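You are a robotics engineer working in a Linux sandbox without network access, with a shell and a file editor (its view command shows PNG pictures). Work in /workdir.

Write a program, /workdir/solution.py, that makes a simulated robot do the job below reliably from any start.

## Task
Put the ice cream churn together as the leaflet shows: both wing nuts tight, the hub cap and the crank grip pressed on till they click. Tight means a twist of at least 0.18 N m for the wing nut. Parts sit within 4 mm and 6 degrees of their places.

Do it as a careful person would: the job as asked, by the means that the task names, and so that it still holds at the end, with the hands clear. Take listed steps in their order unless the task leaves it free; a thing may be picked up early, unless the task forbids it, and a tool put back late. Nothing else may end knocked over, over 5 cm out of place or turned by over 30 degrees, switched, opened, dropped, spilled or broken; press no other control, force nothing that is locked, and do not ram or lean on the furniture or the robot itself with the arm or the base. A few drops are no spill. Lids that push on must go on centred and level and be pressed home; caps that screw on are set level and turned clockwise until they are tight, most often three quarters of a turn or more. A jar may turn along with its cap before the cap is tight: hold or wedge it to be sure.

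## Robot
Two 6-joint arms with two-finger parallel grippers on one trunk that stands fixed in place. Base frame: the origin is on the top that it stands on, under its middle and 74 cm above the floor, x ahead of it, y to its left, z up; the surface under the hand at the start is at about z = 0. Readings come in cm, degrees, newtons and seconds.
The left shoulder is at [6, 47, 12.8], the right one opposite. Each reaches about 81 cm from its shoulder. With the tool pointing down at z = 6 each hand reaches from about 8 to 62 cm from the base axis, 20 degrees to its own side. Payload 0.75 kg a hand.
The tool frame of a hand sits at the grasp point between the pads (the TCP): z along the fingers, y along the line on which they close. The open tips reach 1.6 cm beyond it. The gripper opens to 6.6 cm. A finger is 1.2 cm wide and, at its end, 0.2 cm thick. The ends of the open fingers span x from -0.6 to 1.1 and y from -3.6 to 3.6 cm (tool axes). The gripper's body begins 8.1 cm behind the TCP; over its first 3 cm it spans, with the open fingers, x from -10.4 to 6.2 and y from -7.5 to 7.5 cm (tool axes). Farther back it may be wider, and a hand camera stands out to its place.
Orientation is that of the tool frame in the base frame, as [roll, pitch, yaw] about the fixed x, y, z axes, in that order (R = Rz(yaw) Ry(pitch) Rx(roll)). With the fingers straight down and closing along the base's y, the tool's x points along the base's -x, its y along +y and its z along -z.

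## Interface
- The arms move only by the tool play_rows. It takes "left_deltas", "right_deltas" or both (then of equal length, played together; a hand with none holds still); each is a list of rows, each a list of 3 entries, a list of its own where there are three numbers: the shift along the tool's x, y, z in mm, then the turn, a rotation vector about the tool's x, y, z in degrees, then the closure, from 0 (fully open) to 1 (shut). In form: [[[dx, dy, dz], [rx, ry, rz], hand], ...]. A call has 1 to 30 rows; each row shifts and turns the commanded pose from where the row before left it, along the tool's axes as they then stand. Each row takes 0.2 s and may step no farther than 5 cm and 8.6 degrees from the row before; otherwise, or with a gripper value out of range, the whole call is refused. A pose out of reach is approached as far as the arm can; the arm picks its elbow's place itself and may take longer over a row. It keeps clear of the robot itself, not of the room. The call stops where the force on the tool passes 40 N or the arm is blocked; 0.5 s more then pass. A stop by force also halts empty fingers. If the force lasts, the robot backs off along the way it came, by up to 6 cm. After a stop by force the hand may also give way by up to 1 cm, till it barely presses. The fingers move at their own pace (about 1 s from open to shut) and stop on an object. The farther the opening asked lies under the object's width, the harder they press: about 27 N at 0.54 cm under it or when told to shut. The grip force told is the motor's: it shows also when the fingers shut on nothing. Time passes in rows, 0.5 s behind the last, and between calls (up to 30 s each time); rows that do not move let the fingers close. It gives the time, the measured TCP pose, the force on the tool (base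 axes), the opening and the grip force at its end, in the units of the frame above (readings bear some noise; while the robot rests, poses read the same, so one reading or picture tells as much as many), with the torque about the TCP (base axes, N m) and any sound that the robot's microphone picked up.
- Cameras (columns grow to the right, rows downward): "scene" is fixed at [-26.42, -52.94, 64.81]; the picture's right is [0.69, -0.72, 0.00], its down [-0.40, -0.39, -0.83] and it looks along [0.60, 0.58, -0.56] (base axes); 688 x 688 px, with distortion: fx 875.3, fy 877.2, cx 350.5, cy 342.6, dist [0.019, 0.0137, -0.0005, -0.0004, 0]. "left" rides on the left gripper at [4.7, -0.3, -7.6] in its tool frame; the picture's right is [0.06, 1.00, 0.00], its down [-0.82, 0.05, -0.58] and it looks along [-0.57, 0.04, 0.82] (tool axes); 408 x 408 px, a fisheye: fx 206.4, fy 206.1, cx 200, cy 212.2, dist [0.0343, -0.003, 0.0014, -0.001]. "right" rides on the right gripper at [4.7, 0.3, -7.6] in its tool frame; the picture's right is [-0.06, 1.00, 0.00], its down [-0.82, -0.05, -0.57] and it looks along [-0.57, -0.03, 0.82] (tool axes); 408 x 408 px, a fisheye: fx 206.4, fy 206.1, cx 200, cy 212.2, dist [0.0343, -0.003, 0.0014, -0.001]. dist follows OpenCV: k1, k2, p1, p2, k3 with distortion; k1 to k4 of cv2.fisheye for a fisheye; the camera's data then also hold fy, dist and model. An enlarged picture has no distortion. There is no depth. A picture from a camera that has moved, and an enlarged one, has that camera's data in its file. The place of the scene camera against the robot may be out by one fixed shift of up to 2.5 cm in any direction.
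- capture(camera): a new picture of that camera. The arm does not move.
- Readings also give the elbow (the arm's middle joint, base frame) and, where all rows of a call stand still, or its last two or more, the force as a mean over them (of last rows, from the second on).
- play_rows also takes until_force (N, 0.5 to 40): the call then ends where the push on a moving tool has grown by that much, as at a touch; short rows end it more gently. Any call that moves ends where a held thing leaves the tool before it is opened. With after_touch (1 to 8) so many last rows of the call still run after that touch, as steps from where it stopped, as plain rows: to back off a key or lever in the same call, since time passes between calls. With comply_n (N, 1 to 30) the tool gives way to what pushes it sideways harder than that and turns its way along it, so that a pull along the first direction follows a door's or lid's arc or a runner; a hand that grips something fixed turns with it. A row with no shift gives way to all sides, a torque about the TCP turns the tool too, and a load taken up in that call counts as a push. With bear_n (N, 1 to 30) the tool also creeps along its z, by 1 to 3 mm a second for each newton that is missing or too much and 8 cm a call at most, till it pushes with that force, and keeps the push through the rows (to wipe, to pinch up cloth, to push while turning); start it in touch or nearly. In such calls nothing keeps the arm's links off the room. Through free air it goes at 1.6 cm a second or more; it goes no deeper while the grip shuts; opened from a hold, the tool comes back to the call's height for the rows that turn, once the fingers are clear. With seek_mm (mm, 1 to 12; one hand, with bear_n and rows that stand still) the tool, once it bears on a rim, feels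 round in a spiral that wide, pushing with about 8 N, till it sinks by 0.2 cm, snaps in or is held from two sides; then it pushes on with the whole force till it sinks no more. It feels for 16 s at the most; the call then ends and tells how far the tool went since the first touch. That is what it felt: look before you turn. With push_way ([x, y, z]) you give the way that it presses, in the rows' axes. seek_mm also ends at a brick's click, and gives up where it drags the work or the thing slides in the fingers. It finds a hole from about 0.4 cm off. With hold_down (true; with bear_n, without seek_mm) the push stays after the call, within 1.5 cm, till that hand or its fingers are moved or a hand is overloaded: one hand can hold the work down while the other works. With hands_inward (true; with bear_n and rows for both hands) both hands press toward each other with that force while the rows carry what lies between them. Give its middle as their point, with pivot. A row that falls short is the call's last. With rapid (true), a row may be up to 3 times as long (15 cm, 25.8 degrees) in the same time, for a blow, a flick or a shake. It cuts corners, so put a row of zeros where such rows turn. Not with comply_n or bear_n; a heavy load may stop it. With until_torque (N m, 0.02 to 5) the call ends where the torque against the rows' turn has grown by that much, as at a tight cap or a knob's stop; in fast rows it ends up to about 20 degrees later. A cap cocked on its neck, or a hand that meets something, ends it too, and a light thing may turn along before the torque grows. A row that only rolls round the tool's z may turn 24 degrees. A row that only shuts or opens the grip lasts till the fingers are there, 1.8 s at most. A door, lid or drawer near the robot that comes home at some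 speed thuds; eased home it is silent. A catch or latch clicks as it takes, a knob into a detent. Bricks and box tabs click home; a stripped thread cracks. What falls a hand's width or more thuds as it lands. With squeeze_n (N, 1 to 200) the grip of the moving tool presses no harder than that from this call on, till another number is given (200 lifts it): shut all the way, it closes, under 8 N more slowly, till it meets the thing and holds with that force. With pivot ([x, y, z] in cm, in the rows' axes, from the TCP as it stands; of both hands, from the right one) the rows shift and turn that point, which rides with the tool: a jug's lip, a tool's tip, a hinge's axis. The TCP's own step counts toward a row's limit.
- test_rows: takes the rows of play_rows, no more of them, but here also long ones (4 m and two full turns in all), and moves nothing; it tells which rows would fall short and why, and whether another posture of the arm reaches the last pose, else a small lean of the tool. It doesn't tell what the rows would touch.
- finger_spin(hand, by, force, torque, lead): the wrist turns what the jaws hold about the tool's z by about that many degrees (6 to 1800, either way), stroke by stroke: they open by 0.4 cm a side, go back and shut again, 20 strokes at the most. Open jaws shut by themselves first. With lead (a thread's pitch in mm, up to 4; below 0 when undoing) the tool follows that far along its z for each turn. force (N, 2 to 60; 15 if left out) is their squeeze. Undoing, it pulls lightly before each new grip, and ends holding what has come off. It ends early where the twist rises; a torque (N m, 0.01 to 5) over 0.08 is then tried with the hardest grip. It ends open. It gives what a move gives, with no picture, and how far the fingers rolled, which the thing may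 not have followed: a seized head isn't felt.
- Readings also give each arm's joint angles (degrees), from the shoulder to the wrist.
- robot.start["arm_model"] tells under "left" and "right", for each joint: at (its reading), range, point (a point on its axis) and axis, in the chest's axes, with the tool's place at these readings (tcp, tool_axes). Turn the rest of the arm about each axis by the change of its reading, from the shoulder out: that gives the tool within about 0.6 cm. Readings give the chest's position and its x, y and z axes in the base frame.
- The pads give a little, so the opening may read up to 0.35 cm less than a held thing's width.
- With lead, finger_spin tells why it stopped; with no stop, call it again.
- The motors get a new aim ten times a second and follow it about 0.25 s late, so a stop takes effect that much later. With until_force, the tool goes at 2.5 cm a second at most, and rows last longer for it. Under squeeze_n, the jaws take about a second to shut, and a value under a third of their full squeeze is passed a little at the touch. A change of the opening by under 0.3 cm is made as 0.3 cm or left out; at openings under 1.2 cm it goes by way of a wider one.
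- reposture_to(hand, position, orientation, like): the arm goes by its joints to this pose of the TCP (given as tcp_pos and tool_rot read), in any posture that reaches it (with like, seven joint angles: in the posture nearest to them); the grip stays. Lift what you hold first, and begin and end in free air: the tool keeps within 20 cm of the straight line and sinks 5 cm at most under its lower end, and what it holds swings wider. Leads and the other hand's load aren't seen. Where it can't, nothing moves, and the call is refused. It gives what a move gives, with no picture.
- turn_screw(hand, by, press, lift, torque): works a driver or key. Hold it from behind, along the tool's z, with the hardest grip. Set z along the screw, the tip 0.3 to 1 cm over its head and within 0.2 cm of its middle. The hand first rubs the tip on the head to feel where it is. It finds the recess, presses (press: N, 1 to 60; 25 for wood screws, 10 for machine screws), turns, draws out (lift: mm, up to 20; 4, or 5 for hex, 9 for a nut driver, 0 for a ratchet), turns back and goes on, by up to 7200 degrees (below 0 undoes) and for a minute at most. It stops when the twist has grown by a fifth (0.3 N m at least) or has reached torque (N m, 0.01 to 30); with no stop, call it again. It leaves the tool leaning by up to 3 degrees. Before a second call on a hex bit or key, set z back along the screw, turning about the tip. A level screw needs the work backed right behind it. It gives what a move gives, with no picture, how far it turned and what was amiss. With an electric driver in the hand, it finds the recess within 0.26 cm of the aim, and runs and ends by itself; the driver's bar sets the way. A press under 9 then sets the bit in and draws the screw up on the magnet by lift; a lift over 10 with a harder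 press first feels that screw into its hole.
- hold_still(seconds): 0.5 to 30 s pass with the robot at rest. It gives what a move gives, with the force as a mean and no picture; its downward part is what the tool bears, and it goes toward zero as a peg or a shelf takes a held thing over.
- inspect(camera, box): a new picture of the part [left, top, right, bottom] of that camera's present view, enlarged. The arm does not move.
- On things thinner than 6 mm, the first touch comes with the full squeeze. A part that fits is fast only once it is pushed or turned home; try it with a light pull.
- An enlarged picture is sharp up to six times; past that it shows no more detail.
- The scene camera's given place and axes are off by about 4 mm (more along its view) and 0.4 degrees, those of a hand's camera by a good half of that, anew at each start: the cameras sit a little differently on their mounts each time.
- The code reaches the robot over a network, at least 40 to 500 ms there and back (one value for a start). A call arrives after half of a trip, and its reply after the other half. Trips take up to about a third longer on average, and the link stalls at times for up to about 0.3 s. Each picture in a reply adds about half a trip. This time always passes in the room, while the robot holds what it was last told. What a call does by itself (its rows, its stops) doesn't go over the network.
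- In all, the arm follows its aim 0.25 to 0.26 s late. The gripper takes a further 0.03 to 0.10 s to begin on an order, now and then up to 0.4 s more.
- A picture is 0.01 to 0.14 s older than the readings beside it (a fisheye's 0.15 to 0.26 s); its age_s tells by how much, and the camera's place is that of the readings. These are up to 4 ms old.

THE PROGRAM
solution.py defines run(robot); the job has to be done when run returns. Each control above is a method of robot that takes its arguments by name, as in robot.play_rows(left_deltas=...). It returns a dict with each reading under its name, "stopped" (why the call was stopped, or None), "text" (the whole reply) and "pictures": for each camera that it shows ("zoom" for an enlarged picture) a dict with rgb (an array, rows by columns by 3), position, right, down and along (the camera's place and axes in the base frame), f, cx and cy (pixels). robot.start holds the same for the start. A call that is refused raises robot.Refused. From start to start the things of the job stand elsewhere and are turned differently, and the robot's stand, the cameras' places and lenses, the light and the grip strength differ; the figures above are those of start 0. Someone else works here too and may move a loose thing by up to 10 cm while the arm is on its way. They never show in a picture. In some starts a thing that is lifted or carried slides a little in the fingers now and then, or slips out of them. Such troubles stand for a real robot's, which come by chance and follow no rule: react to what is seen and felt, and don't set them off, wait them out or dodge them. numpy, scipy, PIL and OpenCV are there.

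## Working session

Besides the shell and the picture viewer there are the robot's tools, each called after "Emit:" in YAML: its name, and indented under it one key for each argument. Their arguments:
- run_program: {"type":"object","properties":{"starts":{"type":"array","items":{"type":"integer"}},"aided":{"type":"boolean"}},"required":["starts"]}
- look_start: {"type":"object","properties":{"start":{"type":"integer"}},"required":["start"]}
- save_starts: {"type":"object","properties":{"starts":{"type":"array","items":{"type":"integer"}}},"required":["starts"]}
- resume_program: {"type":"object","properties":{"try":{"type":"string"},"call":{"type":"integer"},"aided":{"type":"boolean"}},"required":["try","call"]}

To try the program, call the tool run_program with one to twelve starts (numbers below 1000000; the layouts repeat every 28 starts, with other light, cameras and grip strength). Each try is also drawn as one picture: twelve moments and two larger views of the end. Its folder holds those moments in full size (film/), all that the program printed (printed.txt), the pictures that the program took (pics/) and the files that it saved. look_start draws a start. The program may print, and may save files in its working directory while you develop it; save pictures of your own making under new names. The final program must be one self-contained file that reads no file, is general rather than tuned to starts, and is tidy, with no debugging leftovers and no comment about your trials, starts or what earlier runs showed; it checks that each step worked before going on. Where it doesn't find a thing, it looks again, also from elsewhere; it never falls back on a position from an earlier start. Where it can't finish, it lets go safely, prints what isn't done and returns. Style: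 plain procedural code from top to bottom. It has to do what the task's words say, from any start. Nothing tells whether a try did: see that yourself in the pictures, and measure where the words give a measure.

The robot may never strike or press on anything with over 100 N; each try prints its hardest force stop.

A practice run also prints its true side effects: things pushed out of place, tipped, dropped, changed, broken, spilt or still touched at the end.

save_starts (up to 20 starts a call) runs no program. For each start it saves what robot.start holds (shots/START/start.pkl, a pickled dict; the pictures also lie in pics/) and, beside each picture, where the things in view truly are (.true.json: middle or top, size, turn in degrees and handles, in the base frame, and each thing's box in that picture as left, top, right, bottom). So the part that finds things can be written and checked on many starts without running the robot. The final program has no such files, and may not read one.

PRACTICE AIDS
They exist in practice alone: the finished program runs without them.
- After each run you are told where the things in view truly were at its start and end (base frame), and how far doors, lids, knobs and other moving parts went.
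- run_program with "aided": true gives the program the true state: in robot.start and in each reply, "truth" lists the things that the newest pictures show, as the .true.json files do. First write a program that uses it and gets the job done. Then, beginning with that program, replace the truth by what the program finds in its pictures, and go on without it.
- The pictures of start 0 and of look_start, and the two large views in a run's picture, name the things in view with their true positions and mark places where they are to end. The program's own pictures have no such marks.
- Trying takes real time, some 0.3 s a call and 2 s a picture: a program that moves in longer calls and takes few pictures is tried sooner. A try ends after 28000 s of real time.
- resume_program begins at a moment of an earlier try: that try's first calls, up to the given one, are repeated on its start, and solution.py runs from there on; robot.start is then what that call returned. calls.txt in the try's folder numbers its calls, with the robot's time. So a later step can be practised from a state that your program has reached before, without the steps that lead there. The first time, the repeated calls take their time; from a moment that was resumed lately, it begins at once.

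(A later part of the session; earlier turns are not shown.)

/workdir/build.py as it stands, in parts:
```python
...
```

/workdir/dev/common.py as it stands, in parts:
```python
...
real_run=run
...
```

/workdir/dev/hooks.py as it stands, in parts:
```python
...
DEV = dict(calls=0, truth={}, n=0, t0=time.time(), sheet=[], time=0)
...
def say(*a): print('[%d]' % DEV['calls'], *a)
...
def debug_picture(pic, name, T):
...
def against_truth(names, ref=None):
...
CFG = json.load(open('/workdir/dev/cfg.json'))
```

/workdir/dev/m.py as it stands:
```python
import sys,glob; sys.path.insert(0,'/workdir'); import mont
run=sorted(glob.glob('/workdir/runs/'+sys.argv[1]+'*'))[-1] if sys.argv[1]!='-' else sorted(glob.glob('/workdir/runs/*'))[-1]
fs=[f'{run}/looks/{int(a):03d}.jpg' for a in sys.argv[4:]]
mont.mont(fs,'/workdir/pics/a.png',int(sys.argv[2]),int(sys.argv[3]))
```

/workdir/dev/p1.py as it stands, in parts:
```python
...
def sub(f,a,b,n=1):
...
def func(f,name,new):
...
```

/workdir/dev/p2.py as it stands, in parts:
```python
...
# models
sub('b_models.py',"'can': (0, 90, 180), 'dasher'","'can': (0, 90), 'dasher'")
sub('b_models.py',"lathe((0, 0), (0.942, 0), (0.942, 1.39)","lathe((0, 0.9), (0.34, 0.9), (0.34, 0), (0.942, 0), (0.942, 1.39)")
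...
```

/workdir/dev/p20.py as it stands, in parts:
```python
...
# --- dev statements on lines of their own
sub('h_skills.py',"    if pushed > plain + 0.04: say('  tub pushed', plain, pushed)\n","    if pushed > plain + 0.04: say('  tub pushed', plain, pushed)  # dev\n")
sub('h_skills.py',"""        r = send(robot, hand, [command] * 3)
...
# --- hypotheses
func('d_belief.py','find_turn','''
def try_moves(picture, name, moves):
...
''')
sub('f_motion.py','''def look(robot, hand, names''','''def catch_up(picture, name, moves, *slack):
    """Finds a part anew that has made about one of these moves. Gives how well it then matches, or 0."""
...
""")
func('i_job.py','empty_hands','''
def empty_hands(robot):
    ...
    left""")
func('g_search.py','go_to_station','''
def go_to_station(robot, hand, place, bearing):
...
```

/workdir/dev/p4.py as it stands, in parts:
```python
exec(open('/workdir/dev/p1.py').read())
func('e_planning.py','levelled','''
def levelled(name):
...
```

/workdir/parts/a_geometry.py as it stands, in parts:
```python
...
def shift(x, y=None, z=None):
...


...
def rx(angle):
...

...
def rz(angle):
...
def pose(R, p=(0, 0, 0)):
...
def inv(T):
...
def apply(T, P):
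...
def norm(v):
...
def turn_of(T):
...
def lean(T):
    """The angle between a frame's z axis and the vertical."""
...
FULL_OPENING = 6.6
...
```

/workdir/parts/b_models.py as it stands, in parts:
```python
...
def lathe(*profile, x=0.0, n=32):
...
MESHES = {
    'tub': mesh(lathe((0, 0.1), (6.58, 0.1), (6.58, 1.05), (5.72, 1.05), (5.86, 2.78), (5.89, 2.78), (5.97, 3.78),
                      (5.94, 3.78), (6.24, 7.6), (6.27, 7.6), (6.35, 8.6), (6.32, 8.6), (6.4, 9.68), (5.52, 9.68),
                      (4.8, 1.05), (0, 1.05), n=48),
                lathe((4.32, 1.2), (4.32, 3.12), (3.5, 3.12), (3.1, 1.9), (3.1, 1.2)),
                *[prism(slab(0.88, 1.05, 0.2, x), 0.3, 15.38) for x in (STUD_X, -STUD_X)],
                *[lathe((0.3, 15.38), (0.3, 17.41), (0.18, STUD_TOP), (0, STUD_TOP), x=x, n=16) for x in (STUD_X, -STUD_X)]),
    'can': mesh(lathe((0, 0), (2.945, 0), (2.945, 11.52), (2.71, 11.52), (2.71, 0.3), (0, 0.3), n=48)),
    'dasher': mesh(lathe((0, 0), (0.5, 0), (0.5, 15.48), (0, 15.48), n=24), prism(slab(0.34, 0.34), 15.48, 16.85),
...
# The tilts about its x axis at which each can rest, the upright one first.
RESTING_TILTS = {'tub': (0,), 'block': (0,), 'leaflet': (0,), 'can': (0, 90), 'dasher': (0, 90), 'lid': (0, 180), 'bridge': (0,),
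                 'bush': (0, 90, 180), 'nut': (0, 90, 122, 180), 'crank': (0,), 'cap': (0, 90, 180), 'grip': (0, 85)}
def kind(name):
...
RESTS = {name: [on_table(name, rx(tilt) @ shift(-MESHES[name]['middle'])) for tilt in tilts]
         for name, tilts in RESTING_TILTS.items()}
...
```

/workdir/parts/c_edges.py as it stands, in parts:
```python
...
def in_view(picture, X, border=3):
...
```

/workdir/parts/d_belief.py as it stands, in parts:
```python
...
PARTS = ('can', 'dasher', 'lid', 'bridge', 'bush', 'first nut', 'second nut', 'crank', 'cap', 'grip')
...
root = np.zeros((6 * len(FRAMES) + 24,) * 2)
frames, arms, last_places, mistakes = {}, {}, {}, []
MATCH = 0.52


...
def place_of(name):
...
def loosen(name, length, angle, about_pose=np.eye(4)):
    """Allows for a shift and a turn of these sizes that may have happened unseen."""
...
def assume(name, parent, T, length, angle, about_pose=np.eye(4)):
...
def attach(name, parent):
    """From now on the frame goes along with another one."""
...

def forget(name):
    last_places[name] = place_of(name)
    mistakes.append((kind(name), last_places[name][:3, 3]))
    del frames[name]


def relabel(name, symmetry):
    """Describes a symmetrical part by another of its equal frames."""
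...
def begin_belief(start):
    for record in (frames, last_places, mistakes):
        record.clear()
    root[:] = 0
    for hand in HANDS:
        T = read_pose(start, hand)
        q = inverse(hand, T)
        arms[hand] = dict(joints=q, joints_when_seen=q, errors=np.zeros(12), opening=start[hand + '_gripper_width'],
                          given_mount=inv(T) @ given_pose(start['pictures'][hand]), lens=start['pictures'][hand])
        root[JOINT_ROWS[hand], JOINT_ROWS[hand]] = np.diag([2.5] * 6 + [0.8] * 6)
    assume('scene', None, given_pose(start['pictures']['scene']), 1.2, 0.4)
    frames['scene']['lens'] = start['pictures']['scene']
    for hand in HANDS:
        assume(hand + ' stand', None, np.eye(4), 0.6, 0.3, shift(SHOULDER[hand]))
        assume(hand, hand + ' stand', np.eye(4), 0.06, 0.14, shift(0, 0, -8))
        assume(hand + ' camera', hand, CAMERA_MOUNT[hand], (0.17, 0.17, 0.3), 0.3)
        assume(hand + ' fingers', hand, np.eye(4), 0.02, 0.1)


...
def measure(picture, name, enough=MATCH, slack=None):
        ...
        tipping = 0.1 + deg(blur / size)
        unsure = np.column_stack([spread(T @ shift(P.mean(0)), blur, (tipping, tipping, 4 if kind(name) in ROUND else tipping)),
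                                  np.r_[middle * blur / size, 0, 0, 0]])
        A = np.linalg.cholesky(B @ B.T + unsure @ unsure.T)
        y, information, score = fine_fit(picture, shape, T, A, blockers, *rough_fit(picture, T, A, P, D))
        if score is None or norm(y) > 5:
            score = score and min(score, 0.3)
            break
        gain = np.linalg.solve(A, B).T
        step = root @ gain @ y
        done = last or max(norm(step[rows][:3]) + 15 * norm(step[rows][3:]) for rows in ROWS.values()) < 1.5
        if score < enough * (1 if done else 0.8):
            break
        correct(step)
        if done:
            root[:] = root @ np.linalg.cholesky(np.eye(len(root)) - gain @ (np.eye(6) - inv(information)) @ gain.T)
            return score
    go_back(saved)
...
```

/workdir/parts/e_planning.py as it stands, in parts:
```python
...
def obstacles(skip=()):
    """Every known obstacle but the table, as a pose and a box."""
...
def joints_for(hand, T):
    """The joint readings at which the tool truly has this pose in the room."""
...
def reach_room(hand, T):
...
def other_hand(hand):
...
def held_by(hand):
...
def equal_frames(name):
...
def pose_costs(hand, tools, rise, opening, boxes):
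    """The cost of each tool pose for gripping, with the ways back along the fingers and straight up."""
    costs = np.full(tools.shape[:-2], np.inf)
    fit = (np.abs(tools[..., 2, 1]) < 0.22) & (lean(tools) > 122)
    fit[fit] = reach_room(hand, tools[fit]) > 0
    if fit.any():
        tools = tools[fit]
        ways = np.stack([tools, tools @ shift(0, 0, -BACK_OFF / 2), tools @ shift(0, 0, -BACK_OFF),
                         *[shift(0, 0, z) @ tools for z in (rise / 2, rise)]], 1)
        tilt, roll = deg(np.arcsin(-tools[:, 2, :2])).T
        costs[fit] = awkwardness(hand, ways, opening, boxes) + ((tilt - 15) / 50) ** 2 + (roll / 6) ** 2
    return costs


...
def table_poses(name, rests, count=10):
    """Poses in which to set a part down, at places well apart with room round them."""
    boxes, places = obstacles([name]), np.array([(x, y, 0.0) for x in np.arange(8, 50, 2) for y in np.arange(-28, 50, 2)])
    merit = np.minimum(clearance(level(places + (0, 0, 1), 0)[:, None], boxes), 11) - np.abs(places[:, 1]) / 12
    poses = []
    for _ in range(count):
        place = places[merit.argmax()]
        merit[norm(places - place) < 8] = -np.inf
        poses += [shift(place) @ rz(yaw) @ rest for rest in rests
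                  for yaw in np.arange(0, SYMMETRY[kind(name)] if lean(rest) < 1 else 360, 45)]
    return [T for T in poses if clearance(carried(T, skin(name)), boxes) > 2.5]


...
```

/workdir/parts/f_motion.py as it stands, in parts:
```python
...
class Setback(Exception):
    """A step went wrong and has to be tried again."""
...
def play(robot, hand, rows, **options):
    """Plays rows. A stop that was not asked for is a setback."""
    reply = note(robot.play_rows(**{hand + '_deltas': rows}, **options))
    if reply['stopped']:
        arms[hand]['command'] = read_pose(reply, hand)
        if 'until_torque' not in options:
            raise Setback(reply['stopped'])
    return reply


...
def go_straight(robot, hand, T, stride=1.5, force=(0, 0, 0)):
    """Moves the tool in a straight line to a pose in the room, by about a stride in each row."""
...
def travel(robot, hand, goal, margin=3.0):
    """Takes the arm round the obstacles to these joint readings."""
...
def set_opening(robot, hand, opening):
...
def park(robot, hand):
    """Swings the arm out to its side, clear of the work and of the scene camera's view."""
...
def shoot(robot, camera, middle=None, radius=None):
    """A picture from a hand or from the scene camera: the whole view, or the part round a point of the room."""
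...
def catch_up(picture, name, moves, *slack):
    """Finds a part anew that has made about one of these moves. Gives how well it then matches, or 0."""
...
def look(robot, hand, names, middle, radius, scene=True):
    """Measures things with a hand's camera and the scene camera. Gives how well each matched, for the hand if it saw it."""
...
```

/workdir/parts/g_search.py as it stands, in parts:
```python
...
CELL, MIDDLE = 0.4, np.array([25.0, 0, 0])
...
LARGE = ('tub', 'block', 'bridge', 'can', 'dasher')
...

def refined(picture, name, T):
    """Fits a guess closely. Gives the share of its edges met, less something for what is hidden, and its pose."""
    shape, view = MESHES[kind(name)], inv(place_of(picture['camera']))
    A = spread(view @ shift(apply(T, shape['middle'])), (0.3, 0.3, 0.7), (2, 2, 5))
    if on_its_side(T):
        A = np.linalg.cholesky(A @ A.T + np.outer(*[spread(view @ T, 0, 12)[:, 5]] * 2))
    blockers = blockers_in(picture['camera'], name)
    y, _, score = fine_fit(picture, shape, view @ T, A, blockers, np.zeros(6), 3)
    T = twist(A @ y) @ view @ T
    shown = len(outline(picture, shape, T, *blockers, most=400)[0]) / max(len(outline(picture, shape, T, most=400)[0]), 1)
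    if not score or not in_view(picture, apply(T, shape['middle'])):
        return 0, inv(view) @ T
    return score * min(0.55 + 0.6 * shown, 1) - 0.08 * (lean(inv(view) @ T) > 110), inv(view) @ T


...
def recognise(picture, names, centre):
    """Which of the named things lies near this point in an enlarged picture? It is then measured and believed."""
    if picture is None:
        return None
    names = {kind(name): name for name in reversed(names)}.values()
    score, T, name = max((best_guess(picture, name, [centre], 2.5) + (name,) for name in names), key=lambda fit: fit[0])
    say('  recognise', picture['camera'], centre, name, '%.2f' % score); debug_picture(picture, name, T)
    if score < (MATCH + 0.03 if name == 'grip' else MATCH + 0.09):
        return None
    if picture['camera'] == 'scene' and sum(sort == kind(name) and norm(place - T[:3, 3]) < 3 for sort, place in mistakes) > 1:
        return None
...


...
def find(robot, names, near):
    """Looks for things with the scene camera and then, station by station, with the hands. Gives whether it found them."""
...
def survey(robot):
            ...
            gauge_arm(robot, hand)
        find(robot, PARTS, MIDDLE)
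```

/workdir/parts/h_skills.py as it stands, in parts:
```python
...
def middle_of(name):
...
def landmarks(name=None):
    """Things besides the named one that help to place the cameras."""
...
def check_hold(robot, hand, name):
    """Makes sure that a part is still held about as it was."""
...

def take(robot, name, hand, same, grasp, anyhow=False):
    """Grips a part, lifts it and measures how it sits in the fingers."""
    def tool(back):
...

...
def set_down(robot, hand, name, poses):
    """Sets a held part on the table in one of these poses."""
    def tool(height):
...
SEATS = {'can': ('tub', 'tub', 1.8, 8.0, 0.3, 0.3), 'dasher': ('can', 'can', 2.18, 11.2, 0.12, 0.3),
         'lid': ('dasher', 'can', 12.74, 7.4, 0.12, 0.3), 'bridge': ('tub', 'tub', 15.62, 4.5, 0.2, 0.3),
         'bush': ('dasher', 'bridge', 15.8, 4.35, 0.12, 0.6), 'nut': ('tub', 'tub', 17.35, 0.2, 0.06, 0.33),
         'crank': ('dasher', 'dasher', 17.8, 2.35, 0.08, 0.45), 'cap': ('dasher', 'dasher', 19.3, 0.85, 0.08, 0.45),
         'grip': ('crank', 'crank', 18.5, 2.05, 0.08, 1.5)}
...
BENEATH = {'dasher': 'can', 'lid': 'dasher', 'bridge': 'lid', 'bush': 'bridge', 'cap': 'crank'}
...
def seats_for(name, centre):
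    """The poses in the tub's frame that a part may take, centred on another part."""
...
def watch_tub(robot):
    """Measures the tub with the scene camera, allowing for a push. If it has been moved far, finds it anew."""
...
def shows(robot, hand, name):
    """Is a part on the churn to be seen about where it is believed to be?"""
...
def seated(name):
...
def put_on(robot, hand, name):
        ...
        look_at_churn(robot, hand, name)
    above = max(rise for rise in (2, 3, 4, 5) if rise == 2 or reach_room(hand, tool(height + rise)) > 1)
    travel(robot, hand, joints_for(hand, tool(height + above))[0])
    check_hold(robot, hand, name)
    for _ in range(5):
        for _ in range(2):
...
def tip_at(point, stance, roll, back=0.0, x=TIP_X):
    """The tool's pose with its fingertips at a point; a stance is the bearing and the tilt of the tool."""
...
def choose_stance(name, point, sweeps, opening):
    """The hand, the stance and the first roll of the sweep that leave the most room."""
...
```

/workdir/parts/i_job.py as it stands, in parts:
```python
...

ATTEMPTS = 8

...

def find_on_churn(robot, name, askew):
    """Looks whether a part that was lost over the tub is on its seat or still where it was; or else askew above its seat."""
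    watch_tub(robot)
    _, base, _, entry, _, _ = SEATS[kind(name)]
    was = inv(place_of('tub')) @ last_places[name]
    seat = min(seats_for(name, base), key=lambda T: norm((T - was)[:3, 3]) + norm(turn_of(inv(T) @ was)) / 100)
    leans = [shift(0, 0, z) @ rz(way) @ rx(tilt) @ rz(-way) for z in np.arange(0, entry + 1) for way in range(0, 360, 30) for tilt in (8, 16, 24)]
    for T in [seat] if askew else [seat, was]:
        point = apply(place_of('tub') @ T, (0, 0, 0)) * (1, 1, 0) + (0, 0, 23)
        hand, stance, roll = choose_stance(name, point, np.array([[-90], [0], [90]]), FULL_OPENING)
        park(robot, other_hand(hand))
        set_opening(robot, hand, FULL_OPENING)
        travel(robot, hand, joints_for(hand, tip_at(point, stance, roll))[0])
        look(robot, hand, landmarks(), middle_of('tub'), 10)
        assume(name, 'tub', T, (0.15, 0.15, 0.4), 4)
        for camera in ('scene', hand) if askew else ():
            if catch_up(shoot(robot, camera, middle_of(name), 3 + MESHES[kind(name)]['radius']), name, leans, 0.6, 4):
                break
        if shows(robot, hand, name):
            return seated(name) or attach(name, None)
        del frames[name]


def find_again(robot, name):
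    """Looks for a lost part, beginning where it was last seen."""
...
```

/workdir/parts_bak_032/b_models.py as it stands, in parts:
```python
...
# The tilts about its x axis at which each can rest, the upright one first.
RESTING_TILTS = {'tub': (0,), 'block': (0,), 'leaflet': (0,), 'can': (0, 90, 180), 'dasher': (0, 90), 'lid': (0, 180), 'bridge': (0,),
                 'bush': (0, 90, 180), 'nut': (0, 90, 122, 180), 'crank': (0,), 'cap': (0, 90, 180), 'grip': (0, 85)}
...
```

View /workdir/runs/041_start60/film.png

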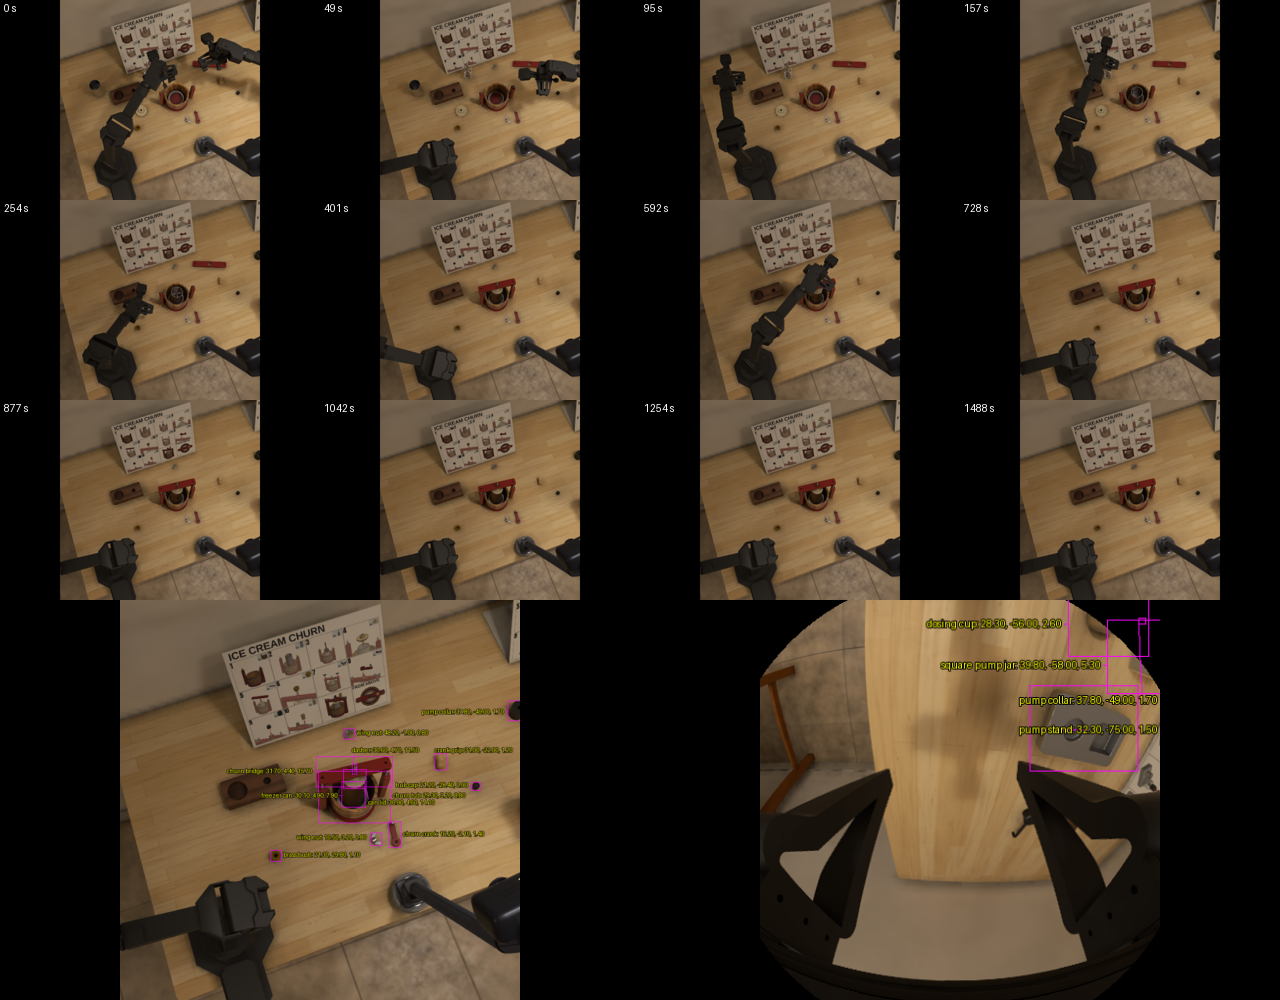

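```bash
cd /workdir && sed -n 250,268p runs/041_start60/log.txt | cut -c1-150; sed -n 488,500p runs/041_start60/log.txt | cut -c1-150; python dev/m.py 041_start81 4 400 53 54 56 58 66 69 70 71
```

```text
[328]   pic 138 left camera f206 tub 0.65 block 0.78 crank 0.80
[328]   pic 139 left camera f299 tub 0.62 crank 0.76
[328]   pic 140 scene f4045 tub 0.70 crank 0.73
[329]   pic 141 scene f3650 bridge 0.69
[329]   caught up bridge 0.6871044085267991
[330]   pic 142 scene f3744 tub 0.71
[333]   pic 143 left camera f206 tub 0.76 block 0.78 crank 0.80 bridge 0.20
[333]   pic 144 left camera f551 tub 0.64 bridge 0.18
[333]   pic 145 scene f5556 tub 0.62 dasher 0.46 bridge 0.61
[335]   pic 146 scene f3744 tub 0.71
[338]   pic 147 left camera f206 tub 0.75 block 0.79 crank 0.80 bridge 0.39
[338]   pic 148 left camera f545 tub 0.64 bridge 0.36
[338]   pic 149 scene f5556 tub 0.62 dasher 0.46 bridge 0.48
Setback with the bridge: the bridge is nowhere to be seen.
[341]   pic 150 scene f3744 tub 0.71
[346]   pic 151 left camera f206 tub 0.65 block 0.78 crank 0.81
[346]   pic 152 left camera f298 tub 0.63 crank 0.77
[346]   pic 153 scene f4045 tub 0.69 crank 0.73
[347]   pic 154 scene f3744 tub 0.70
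[748]   pic 352 scene f4045 tub 0.70 crank 0.75
[749]   pic 353 scene f3650 bridge 0.56
[749]   caught up bridge 0.5568483979264806
[750]   pic 354 left camera f95 bridge 0.78
[750]   caught up bridge 0.7778415919697106
[751]   pic 355 scene f3744 tub 0.71
[754]   pic 356 left camera f206 tub 0.73 block 0.72 crank 0.80 dasher 0.44 bridge 0.74
[754]   pic 357 left camera f912 bridge 0.70 dasher 0.24
[754]   pic 358 scene f5568 tub 0.60 bridge 0.40 dasher 0.13
[754]   seated? bridge [-0.33 -2.61 -0.41] lean 14.4 turn 3.2
Setback with the bridge: no grasp leads the bridge to its place.
[757]   pic 359 scene f3744 tub 0.71
[762]   pic 360 left camera f206 tub 0.65 block 0.77 crank 0.80
```

View /workdir/pics/a.png

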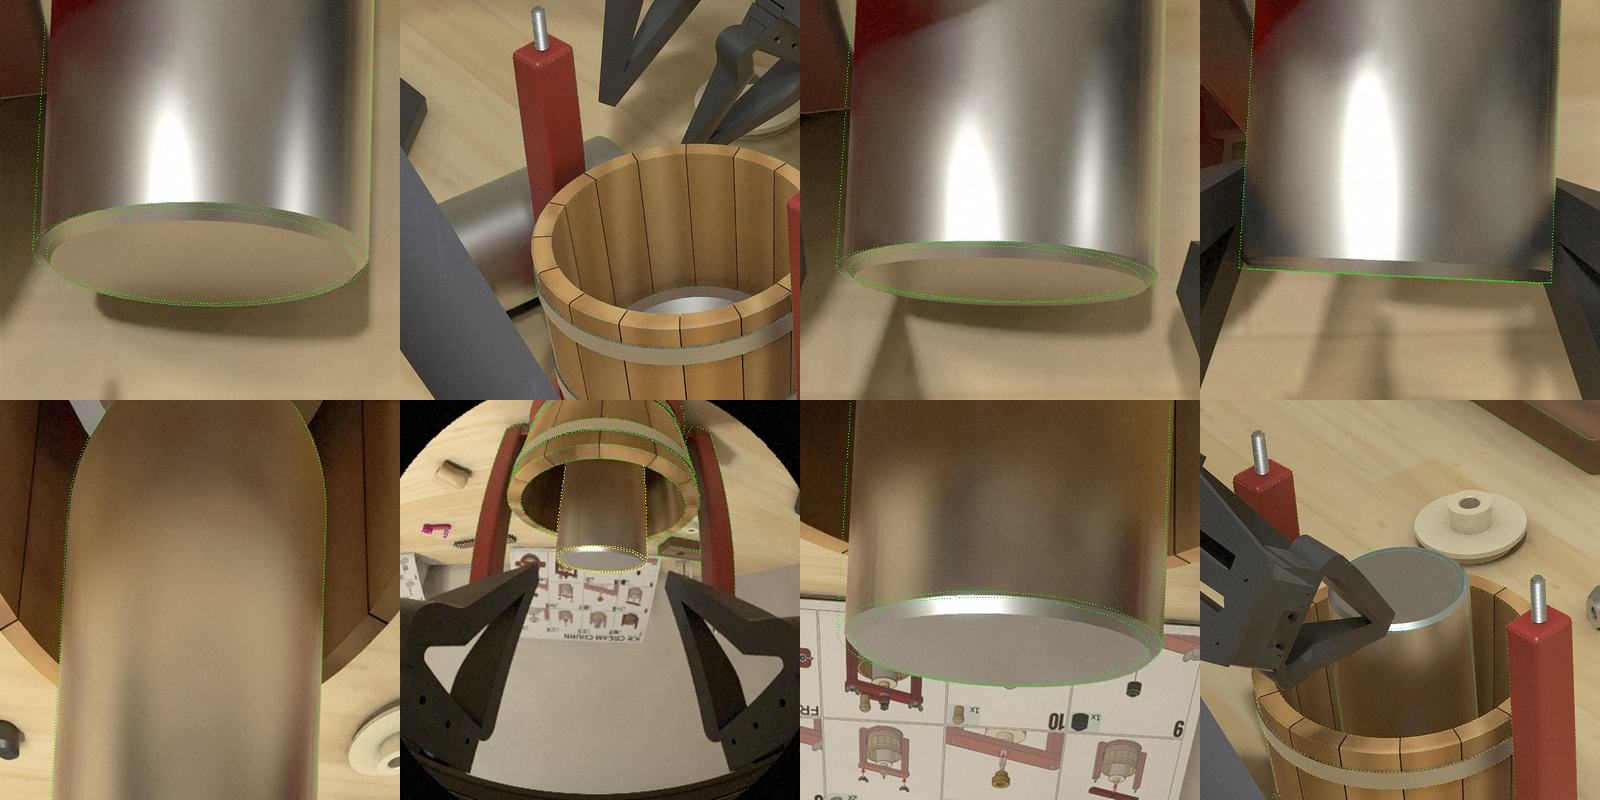

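```bash
cd /workdir && awk '/plan grip/{c++} c>=1' runs/041_start78/log.txt | head -64 | cut -c1-150; awk '/plan can/{c++} c>=1' runs/041_start82/log.txt | head -22 | cut -c1-150
```

```text
[965] plan grip right tilt 52 None
[974]   pic 382 right camera f206 tub 0.67 grip 0.45
[974]   pic 383 right camera f729 grip 0.45
[974]   pic 384 scene f5553 
[975]   recognise right camera [ 29.33 -12.7    0.5 ] grip 0.00
[975]   pic 385
Setback with the grip: the grip is not as it was.
[980]   pic 386 scene f928 tub 0.75 block 0.78 bridge 0.70 crank 0.62
[981]   recognise scene [ 47.2 -50.4   0.5] grip 0.00
[981]   pic 387
[982]   recognise scene [ 62.8 -47.6   0.5] grip 0.00
[982]   pic 388
[983]   recognise scene [ 56.  -52.8   0.5] grip 0.00
[983]   pic 389
[984]   recognise scene [29.2 69.6  0.5] grip 0.00
[984]   pic 390
[985]   recognise scene [34.4 69.6  0.5] grip 0.00
[985]   pic 391
[986]   recognise scene [26.  71.6  0.5] grip 0.00
[986]   pic 392
[987]   recognise scene [ 4.8 68.4  0.5] grip 0.00
[987]   pic 393
[990]   pic 394 right camera f206 tub 0.79
[991]   recognise right camera [ 32.  -12.    0.5] grip 0.00
[991]   pic 395
[992]   recognise right camera [ 28.8 -13.6   0.5] grip 0.00
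[992]   pic 396
[993]   recognise right camera [ 44.4 -12.4   0.5] grip 0.00
[993]   pic 397
[994]   recognise right camera [ 44.8 -17.2   0.5] grip 0.00
[994]   pic 398
[995]   recognise right camera [ 36.4 -43.6   0.5] grip 0.00
[995]   pic 399
[996]   recognise right camera [ 40.  -42.8   0.5] grip 0.00
[996]   pic 400
[997]   recognise right camera [ 38.8 -46.4   0.5] grip 0.00
[997]   pic 401
[998]   recognise right camera [ 29.2 -49.6   0.5] grip 0.00
[998]   pic 402
[999]   recognise right camera [ 30.8 -52.8   0.5] grip 0.00
[999]   pic 403
[1000]   recognise right camera [ 27.2 -54.8   0.5] grip 0.00
[1000]   pic 404
[1001]   recognise right camera [ 30.4 -56.4   0.5] grip 0.00
[1001]   pic 405
[1002]   recognise right camera [ 40.8 -56.4   0.5] grip 0.00
[1002]   pic 406
[1003]   recognise right camera [ 41.6 -60.    0.5] grip 0.00
[1003]   pic 407
[1006]   pic 408 right camera f206 tub 0.68 bridge 0.72 crank 0.48
[1007]   recognise right camera [ 31.2 -12.8   0.5] grip 0.59
[1007]   pic 409
[1007] plan grip right tilt 52 None
[1012]   pic 410 right camera f206 tub 0.67 grip 0.38
[1012]   pic 411 right camera f726 grip 0.46
[1012]   pic 412 scene f5553 
[1013]   recognise right camera [ 29.43 -12.81   0.5 ] grip 0.00
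[1013]   pic 413
Setback with the grip: the grip is not as it was.
[1018]   pic 414 scene f928 tub 0.76 block 0.77 bridge 0.67 crank 0.63
[1019]   recognise scene [ 47.2 -50.4   0.5] grip 0.00
[1019]   pic 415
[1020]   recognise scene [ 62.8 -47.6   0.5] grip 0.00
[1020]   pic 416
[53] plan can left tilt 10 None
[60]   pic 37 left camera f206 tub 0.72 block 0.63 can 0.30 bridge 0.56
[60]   pic 38 left camera f711 can 0.04
[60]   pic 39 scene f4144 can 0.59
Setback with the can: the can is not as it was.
[62]   pic 40 scene f689 tub 0.75 block 0.69 bridge 0.74 crank 0.75
[63]   recognise scene [14.96 32.96  5.51] can 0.70
[63]   pic 41
[63] plan can left tilt 20 None
[68]   pic 42 left camera f206 tub 0.72 block 0.44 can 0.30 bridge 0.58
[68]   pic 43 left camera f713 can 0.03
[68]   pic 44 scene f4144 can 0.65
Setback with the can: the can is not as it was.
[72]   pic 45 scene f689 tub 0.76 block 0.70 bridge 0.74 crank 0.75
[73]   recognise scene [14.96 32.92  5.46] can 0.71
[73]   pic 46
[76]   pic 47 left camera f206 tub 0.62 block 0.72 bridge 0.43
[79]   pic 48 left camera f206 tub 0.69 block 0.60 bridge 0.35 crank 0.59
[80]   recognise left camera [15.68 33.05  6.01] can 0.62
[80]   pic 49
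[80] plan can left tilt 10 None
[85]   pic 50 left camera f206 tub 0.74 block 0.75 bridge 0.64 can 0.60
```

```bash
cd /workdir && python dev/m.py 041_start78 4 400 382 383 395 397 409 411 && cp pics/a.png pics/b.png && python dev/m.py 041_start82 4 400 37 38 41 49 && python -c "
import cv2,numpy as np
a=cv2.imread('pics/a.png');b=cv2.imread('pics/b.png');cv2.imwrite('pics/a.png',np.vstack([b,a]))"; grep -n "grip" runs/041_start78/log.txt | grep " pic \|recognise.*0\.[4-9]" | tail -32 | cut -c1-120; grep "truth can" runs/041_start82/log.txt | head -1
```

```text
907:[1107]   pic 477 right camera f741 grip 0.56
909:[1111]   pic 479 right camera f206 tub 0.57 grip 0.60
910:[1111]   pic 480 right camera f628 grip 0.58
912:[1121]   pic 481 right camera f206 grip 0.55
913:[1121]   pic 482 right camera f500 grip 0.61
916:[1126]   pic 485 right camera f206 grip 0.58
917:[1126]   pic 486 right camera f505 grip 0.59
918:[1126]   pic 487 scene f5556 grip 0.81
920:[1133]   pic 489 right camera f206 tub 0.68 bridge 0.80 block 0.77 crank 0.57 grip 0.63 second nut 0.74 first nut 0.
921:[1133]   pic 490 right camera f679 tub 0.66 bridge 0.78 crank 0.61 grip 0.66 second nut 0.69 bush 0.75 cap 0.78
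922:[1133]   pic 491 scene f5568 tub 0.72 block 0.71 bridge 0.78 crank 0.59 grip 0.75 second nut 0.73 first nut 0.72 bus
933:[1155]   pic 493 right camera f206 tub 0.68 bridge 0.75 block 0.74 crank 0.51 second nut 0.64 first nut 0.60 cap 0.7
934:[1155]   pic 494 right camera f712 tub 0.72 bridge 0.79 block 0.71 crank 0.64 second nut 0.73 bush 0.78 cap 0.68 gri
935:[1155]   pic 495 scene f5568 tub 0.72 block 0.71 bridge 0.77 crank 0.71 second nut 0.72 grip 0.72 first nut 0.73 bus
940:[1167]   pic 497 left camera f206 tub 0.76 bridge 0.82 crank 0.71 second nut 0.74 first nut 0.67 bush 0.72 cap 0.76 
941:[1167]   pic 498 left camera f588 tub 0.65 bridge 0.76 crank 0.80 grip 0.72 second nut 0.75 bush 0.72
942:[1167]   pic 499 scene f5556 tub 0.71 block 0.68 bridge 0.73 crank 0.71 grip 0.72 second nut 0.73 bush 0.77 first nu
957:[1192]   pic 501 left camera f206 tub 0.76 bridge 0.82 crank 0.76 second nut 0.72 first nut 0.64 bush 0.75 cap 0.76 
958:[1192]   pic 502 left camera f600 tub 0.70 bridge 0.79 crank 0.79 second nut 0.76 bush 0.63 grip 0.73
959:[1192]   pic 503 scene f5556 tub 0.71 block 0.69 bridge 0.72 crank 0.71 second nut 0.72 grip 0.71 bush 0.76 first nu
967:[1200]   pic 505 left camera f206 tub 0.71 bridge 0.69 crank 0.76 second nut 0.59 bush 0.70 cap 0.66 grip 0.68
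968:[1200]   pic 506 left camera f592 bridge 0.79 crank 0.73 grip 0.68 second nut 0.71 cap 0.82
969:[1200]   pic 507 scene f5604 tub 0.71 block 0.69 bridge 0.72 crank 0.67 grip 0.69 second nut 0.72 bush 0.78 first nu
972:[1212]   pic 509 left camera f206 tub 0.69 bridge 0.73 crank 0.75 second nut 0.58 bush 0.76 cap 0.65 grip 0.66
973:[1212]   pic 510 left camera f597 bridge 0.79 crank 0.73 second nut 0.73 grip 0.68 cap 0.84
974:[1212]   pic 511 scene f5556 tub 0.72 block 0.70 bridge 0.72 crank 0.66 grip 0.69 second nut 0.71 bush 0.80 cap 0.79
980:[1221]   pic 513 left camera f206 tub 0.71 bridge 0.68 crank 0.73 second nut 0.67 bush 0.78 cap 0.62 grip 0.67
981:[1221]   pic 514 left camera f596 bridge 0.78 crank 0.74 grip 0.68 second nut 0.72 cap 0.84
982:[1221]   pic 515 scene f5568 tub 0.71 block 0.69 bridge 0.72 crank 0.67 grip 0.70 second nut 0.69 bush 0.80 cap 0.81
985:[1235]   pic 517 left camera f206 tub 0.70 bridge 0.73 crank 0.74 second nut 0.66 bush 0.77 cap 0.68 grip 0.66
986:[1235]   pic 518 left camera f613 bridge 0.78 crank 0.75 second nut 0.75 grip 0.66 cap 0.84
987:[1235]   pic 519 scene f5568 tub 0.71 block 0.69 bridge 0.73 crank 0.69 grip 0.69 second nut 0.69 bush 0.81 cap 0.80
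[53]    truth can [16.1, 33.2, 5.8] yaw -25.0 tilt 0 | belief-truth [-0.68 -0.1   0.01] yaw 2 tilt 0.2
```

View /workdir/pics/a.png

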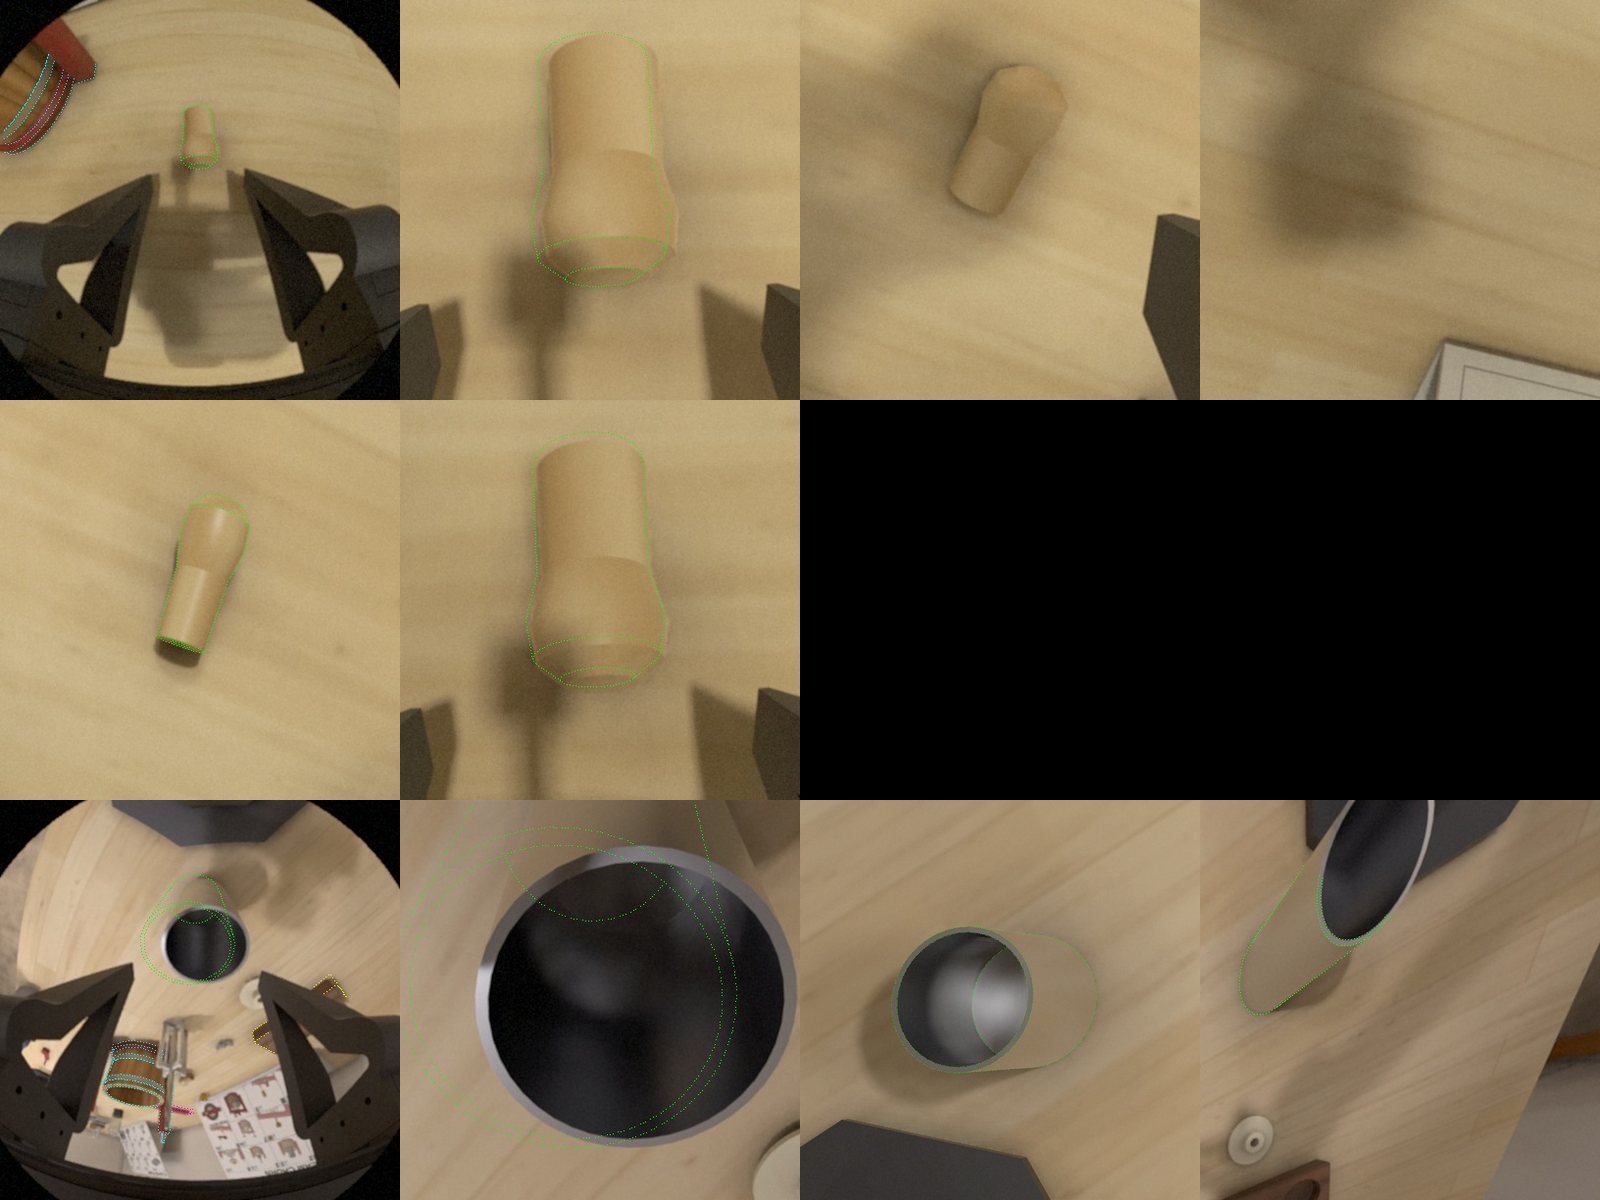

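```bash
cd /workdir && cat > dev/p21.py <<'E'
from p1 import *
sub('b_models.py',"lathe((0, 0), (2.945, 0), (2.945, 11.52)","lathe((0, 0), (2.74, 0), (2.945, 0.2), (2.945, 11.52)")
sub('b_models.py',"'can': (0, 90), 'dasher'","'can': (0, 90, 180), 'dasher'")
# the grip's faint edges
sub('d_belief.py',"MATCH = 0.52\n","# The share of its edges that a thing has to meet; the wooden grip, faint on a wooden table, is given a start.\nMATCH, FAINT = 0.52, {'grip': 0.1}\n")
sub('d_belief.py',"""        gain = np.linalg.solve(A, B).T
""","""        score += FAINT.get(name, 0)
        gain = np.linalg.solve(A, B).T
""")
sub('g_search.py',"return score * min(0.55 + 0.6 * shown, 1) - 0.08","return (score + FAINT.get(name, 0) / 2) * min(0.55 + 0.6 * shown, 1) - 0.08")
sub('g_search.py',"(MATCH + 0.03 if name == 'grip' else MATCH + 0.09)","MATCH + 0.09 - FAINT.get(name, 0) / 3")
sub('g_search.py',"        find(robot, PARTS, MIDDLE)","        find(robot, PARTS + ('block',), MIDDLE)")
# places where a hand has bumped into something
sub('d_belief.py',"frames, arms, last_places, mistakes = {}, {}, {}, []","frames, arms, last_places, mistakes, bumps = {}, {}, {}, [], []")
sub('d_belief.py',"(frames, last_places, mistakes):","(frames, last_places, mistakes, bumps):")
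sub('f_motion.py',"""        if 'until_torque' not in options:
""","""        if 'until_torque' not in options:
            bumps.append(place_of(hand))
""")
sub('e_planning.py','''with room round them."""
    boxes, places = obstacles([name]), np.array([(x, y, 0.0) for x in np.arange(8, 50, 2) for y in np.arange(-28, 50, 2)])
''','''with room round them and away from any bump."""
    boxes = obstacles([name]) + [(shift(T[0, 3], T[1, 3], 0), (0, 4, 4, 4, 0, 2)) for T in bumps if T[2, 3] < 6]
    places = np.array([(x, y, 0.0) for x in np.arange(8, 50, 2) for y in np.arange(-28, 50, 2)])
''')
sub('e_planning.py',"fit = (np.abs(tools[..., 2, 1]) < 0.22) &","fit = (np.abs(tools[..., 2, 1]) < np.where(tools[..., 2, 3] > 9, 0.5, 0.22)) &")
sub('h_skills.py',"""    above = max(rise for rise in (2, 3, 4, 5) if rise == 2 or reach_room(hand, tool(height + rise)) > 1)
    travel(robot, hand, joints_for(hand, tool(height + above))[0])
    check_hold(robot, hand, name)
""","""    # The dasher can slide far down and still be held, so it arrives with more room under it.
    above = max(rise for rise in (2, 3, 4, 5) if rise == 2 or (name == 'dasher' and reach_room(hand, tool(height + rise)) > 1))
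    travel(robot, hand, joints_for(hand, tool(height + above))[0])
    if above > 2:
        check_hold(robot, hand, name)
""")
sub('h_skills.py','''def take(robot, name, hand''','''def check_ends(robot, hand, name):
    """The ends of the can, and of the cap, look much alike. Makes sure that the part does not lie end for end."""
    middle, T, gain = MESHES[name]['middle'], place_of(name), 0
    flip = shift(middle) @ rx(180) @ shift(-middle)
    for camera in (hand, 'scene'):
        for end in (0, 2):
            picture = shoot(robot, camera, apply(T, middle * end), 3.5)
            if picture is not None:
                gain += np.subtract(*[refined(picture, name, U, 0)[0] for U in (T @ flip, T)])
                say('  ends', camera, end, gain); debug_picture(picture, name, T)
    if gain > 0.06:
        relabel(name, flip)
        raise Setback('the %s lies the other way round' % name)


def lose(robot, hand, name):
    """A part is not where it was thought to be. It is looked for close by, or else forgotten."""
    middle = middle_of(name)
    if not catch_up(shoot(robot, hand), name, [np.eye(4)], (1, 1, 0.05), (0.3, 0.3, 8), inv(place_of(name)) @ shift(middle)):
        forget(name)
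        if kind(name) not in LARGE and middle[2] < 5:
            recognise(shoot(robot, hand, middle, 5), [name], middle * (1, 1, 0) + (0, 0, 0.5))
    raise Setback('the %s is not as it was' % name)


def take(robot, name, hand''')
sub('h_skills.py',"""            forget(name)
            middle = apply(last_places[name], MESHES[kind(name)]['middle'])
            if kind(name) not in LARGE:
                recognise(shoot(robot, hand, middle, 5), [name], middle * (1, 1, 0) + (0, 0, 0.5))
            raise Setback('the %s is not as it was' % name)
""","""            lose(robot, hand, name)
        if back > 3 and name in ('can', 'cap') and (name in last_places or lean(place_of(name)) > 45):
            check_ends(robot, hand, name)
""")
sub('g_search.py','''def refined(picture, name, T):
    """Fits a guess closely. Gives the share of its edges met, less something for what is hidden, and its pose."""''','''def refined(picture, name, T, distrust=0.08):
    """Fits a guess closely. Gives the share of its edges met, less something if it is hidden or upside down, and its pose."""''')
sub('g_search.py',"""    if not score or not in_view(picture, apply(T, shape['middle'])):""","""    if not score or (distrust and not in_view(picture, apply(T, shape['middle']))):""")
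sub('g_search.py',"1) - 0.08 * (lean","1) - distrust * (lean")
func('i_job.py','find_on_churn','''
def find_on_churn(robot, name, askew):
    """Looks whether a part that was lost over the tub is on its seat or still where it was; or else askew above its seat."""
    watch_tub(robot)
    _, base, _, entry, _, _ = SEATS[kind(name)]
    was = inv(place_of('tub')) @ last_places[name]
    seat = min(seats_for(name, base), key=lambda T: norm((T - was)[:3, 3]) + norm(turn_of(inv(T) @ was)) / 100)
    leans = [shift(0, 0, z) @ rz(way) @ rx(tilt) @ rz(-way) for z in np.arange(0, entry + 1) for way in range(0, 360, 30) for tilt in (8, 16, 24)]
    for second in (False, True):
        T = was if second and not askew else seat
        point = apply(place_of('tub') @ T, (0, 0, 0)) * (1, 1, 0) + (0, 0, 23)
        hand, stance, roll = choose_stance(name, point, np.array([[-90], [0], [90]]), FULL_OPENING)
        park(robot, other_hand(hand))
        set_opening(robot, hand, FULL_OPENING)
        travel(robot, hand, joints_for(hand, tip_at(point, stance, roll))[0])
        look(robot, hand, landmarks(), middle_of('tub'), 10)
        assume(name, 'tub', T, (0.15, 0.15, 0.4), 4)
        if askew:
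            catch_up(shoot(robot, 'scene' if second else hand, middle_of(name), 3 + MESHES[kind(name)]['radius']), name, leans, 0.8, 5)
            loosen(name, 0.5, 3)
        if shows(robot, hand, name):
            return seated(name) or attach(name, None)
        del frames[name]
''')
sub('i_job.py',"ATTEMPTS = 8","ATTEMPTS = 12")
E
cd dev && python p21.py && cd .. && cat > dev/xd.py <<'E'
# practice: lets parts fall on purpose. CFG['drops'] = {start: [[part, moment], ...]}; moment: lift, way, above, side
START = int(os.getcwd().split('start')[-1].split('_')[0])
DROPS = [tuple(d) for d in CFG['drops'].get(str(START), [])]
rng = np.random.default_rng(START)
def drop(robot, hand, name, moment):
    if (name, moment) in DROPS:
        DROPS.remove((name, moment)); say('DROP', name, moment)
        if moment == 'above':
            go_straight(robot, hand, shift(*rng.normal(0, 0.25, 2), 0.8) @ place_of(hand))
        if moment == 'side':
            poses = np.vstack([T @ equal_frames(name) for T in table_poses(name, RESTS[name][1:2])])
            set_down(robot, hand, name, poses)
            if START % 2:
                m = MESHES[name]['middle']; relabel(name, shift(m) @ rx(180) @ shift(-m)); say('FLIPPED')
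            raise Setback('laid down on purpose')
        set_opening(robot, hand, min(arms[hand]['opening'] + 0.5, 6.6)); set_opening(robot, hand, 0)
        against_truth([name])
        raise Setback('dropped on purpose')
_take = take
def take(robot, name, hand, *a, **k):
    _take(robot, name, hand, *a, **k); drop(robot, hand, name, 'lift'); drop(robot, hand, name, 'side')
_line_up = line_up
def line_up(robot, hand, *a):
    drop(robot, hand, held_by(hand), 'above'); _line_up(robot, hand, *a)
_do = do_step
def do_step(robot, name):
    if not DROPS and name not in BENEATH.values() or not DROPS and DEV.get('extra'): return False
    if not DROPS: DEV['extra'] = True
    return _do(robot, name)
def main(robot):
    real_run(robot)
E
python build.py xd 'drops={"84":[["can","side"],["dasher","above"],["lid","above"],["bridge","above"]],"85":[["can","side"],["dasher","lift"],["lid","lift"],["bridge","above"],["bush","above"]],"86":[["can","above"],["dasher","above"],["lid","above"],["bridge","above"],["bush","above"],["first nut","above"]],"87":[["can","side"],["can","above"],["dasher","above"],["bridge","above"],["bush","lift"],["first nut","above"]]}'
```

```text
built xd 2294 lines
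```

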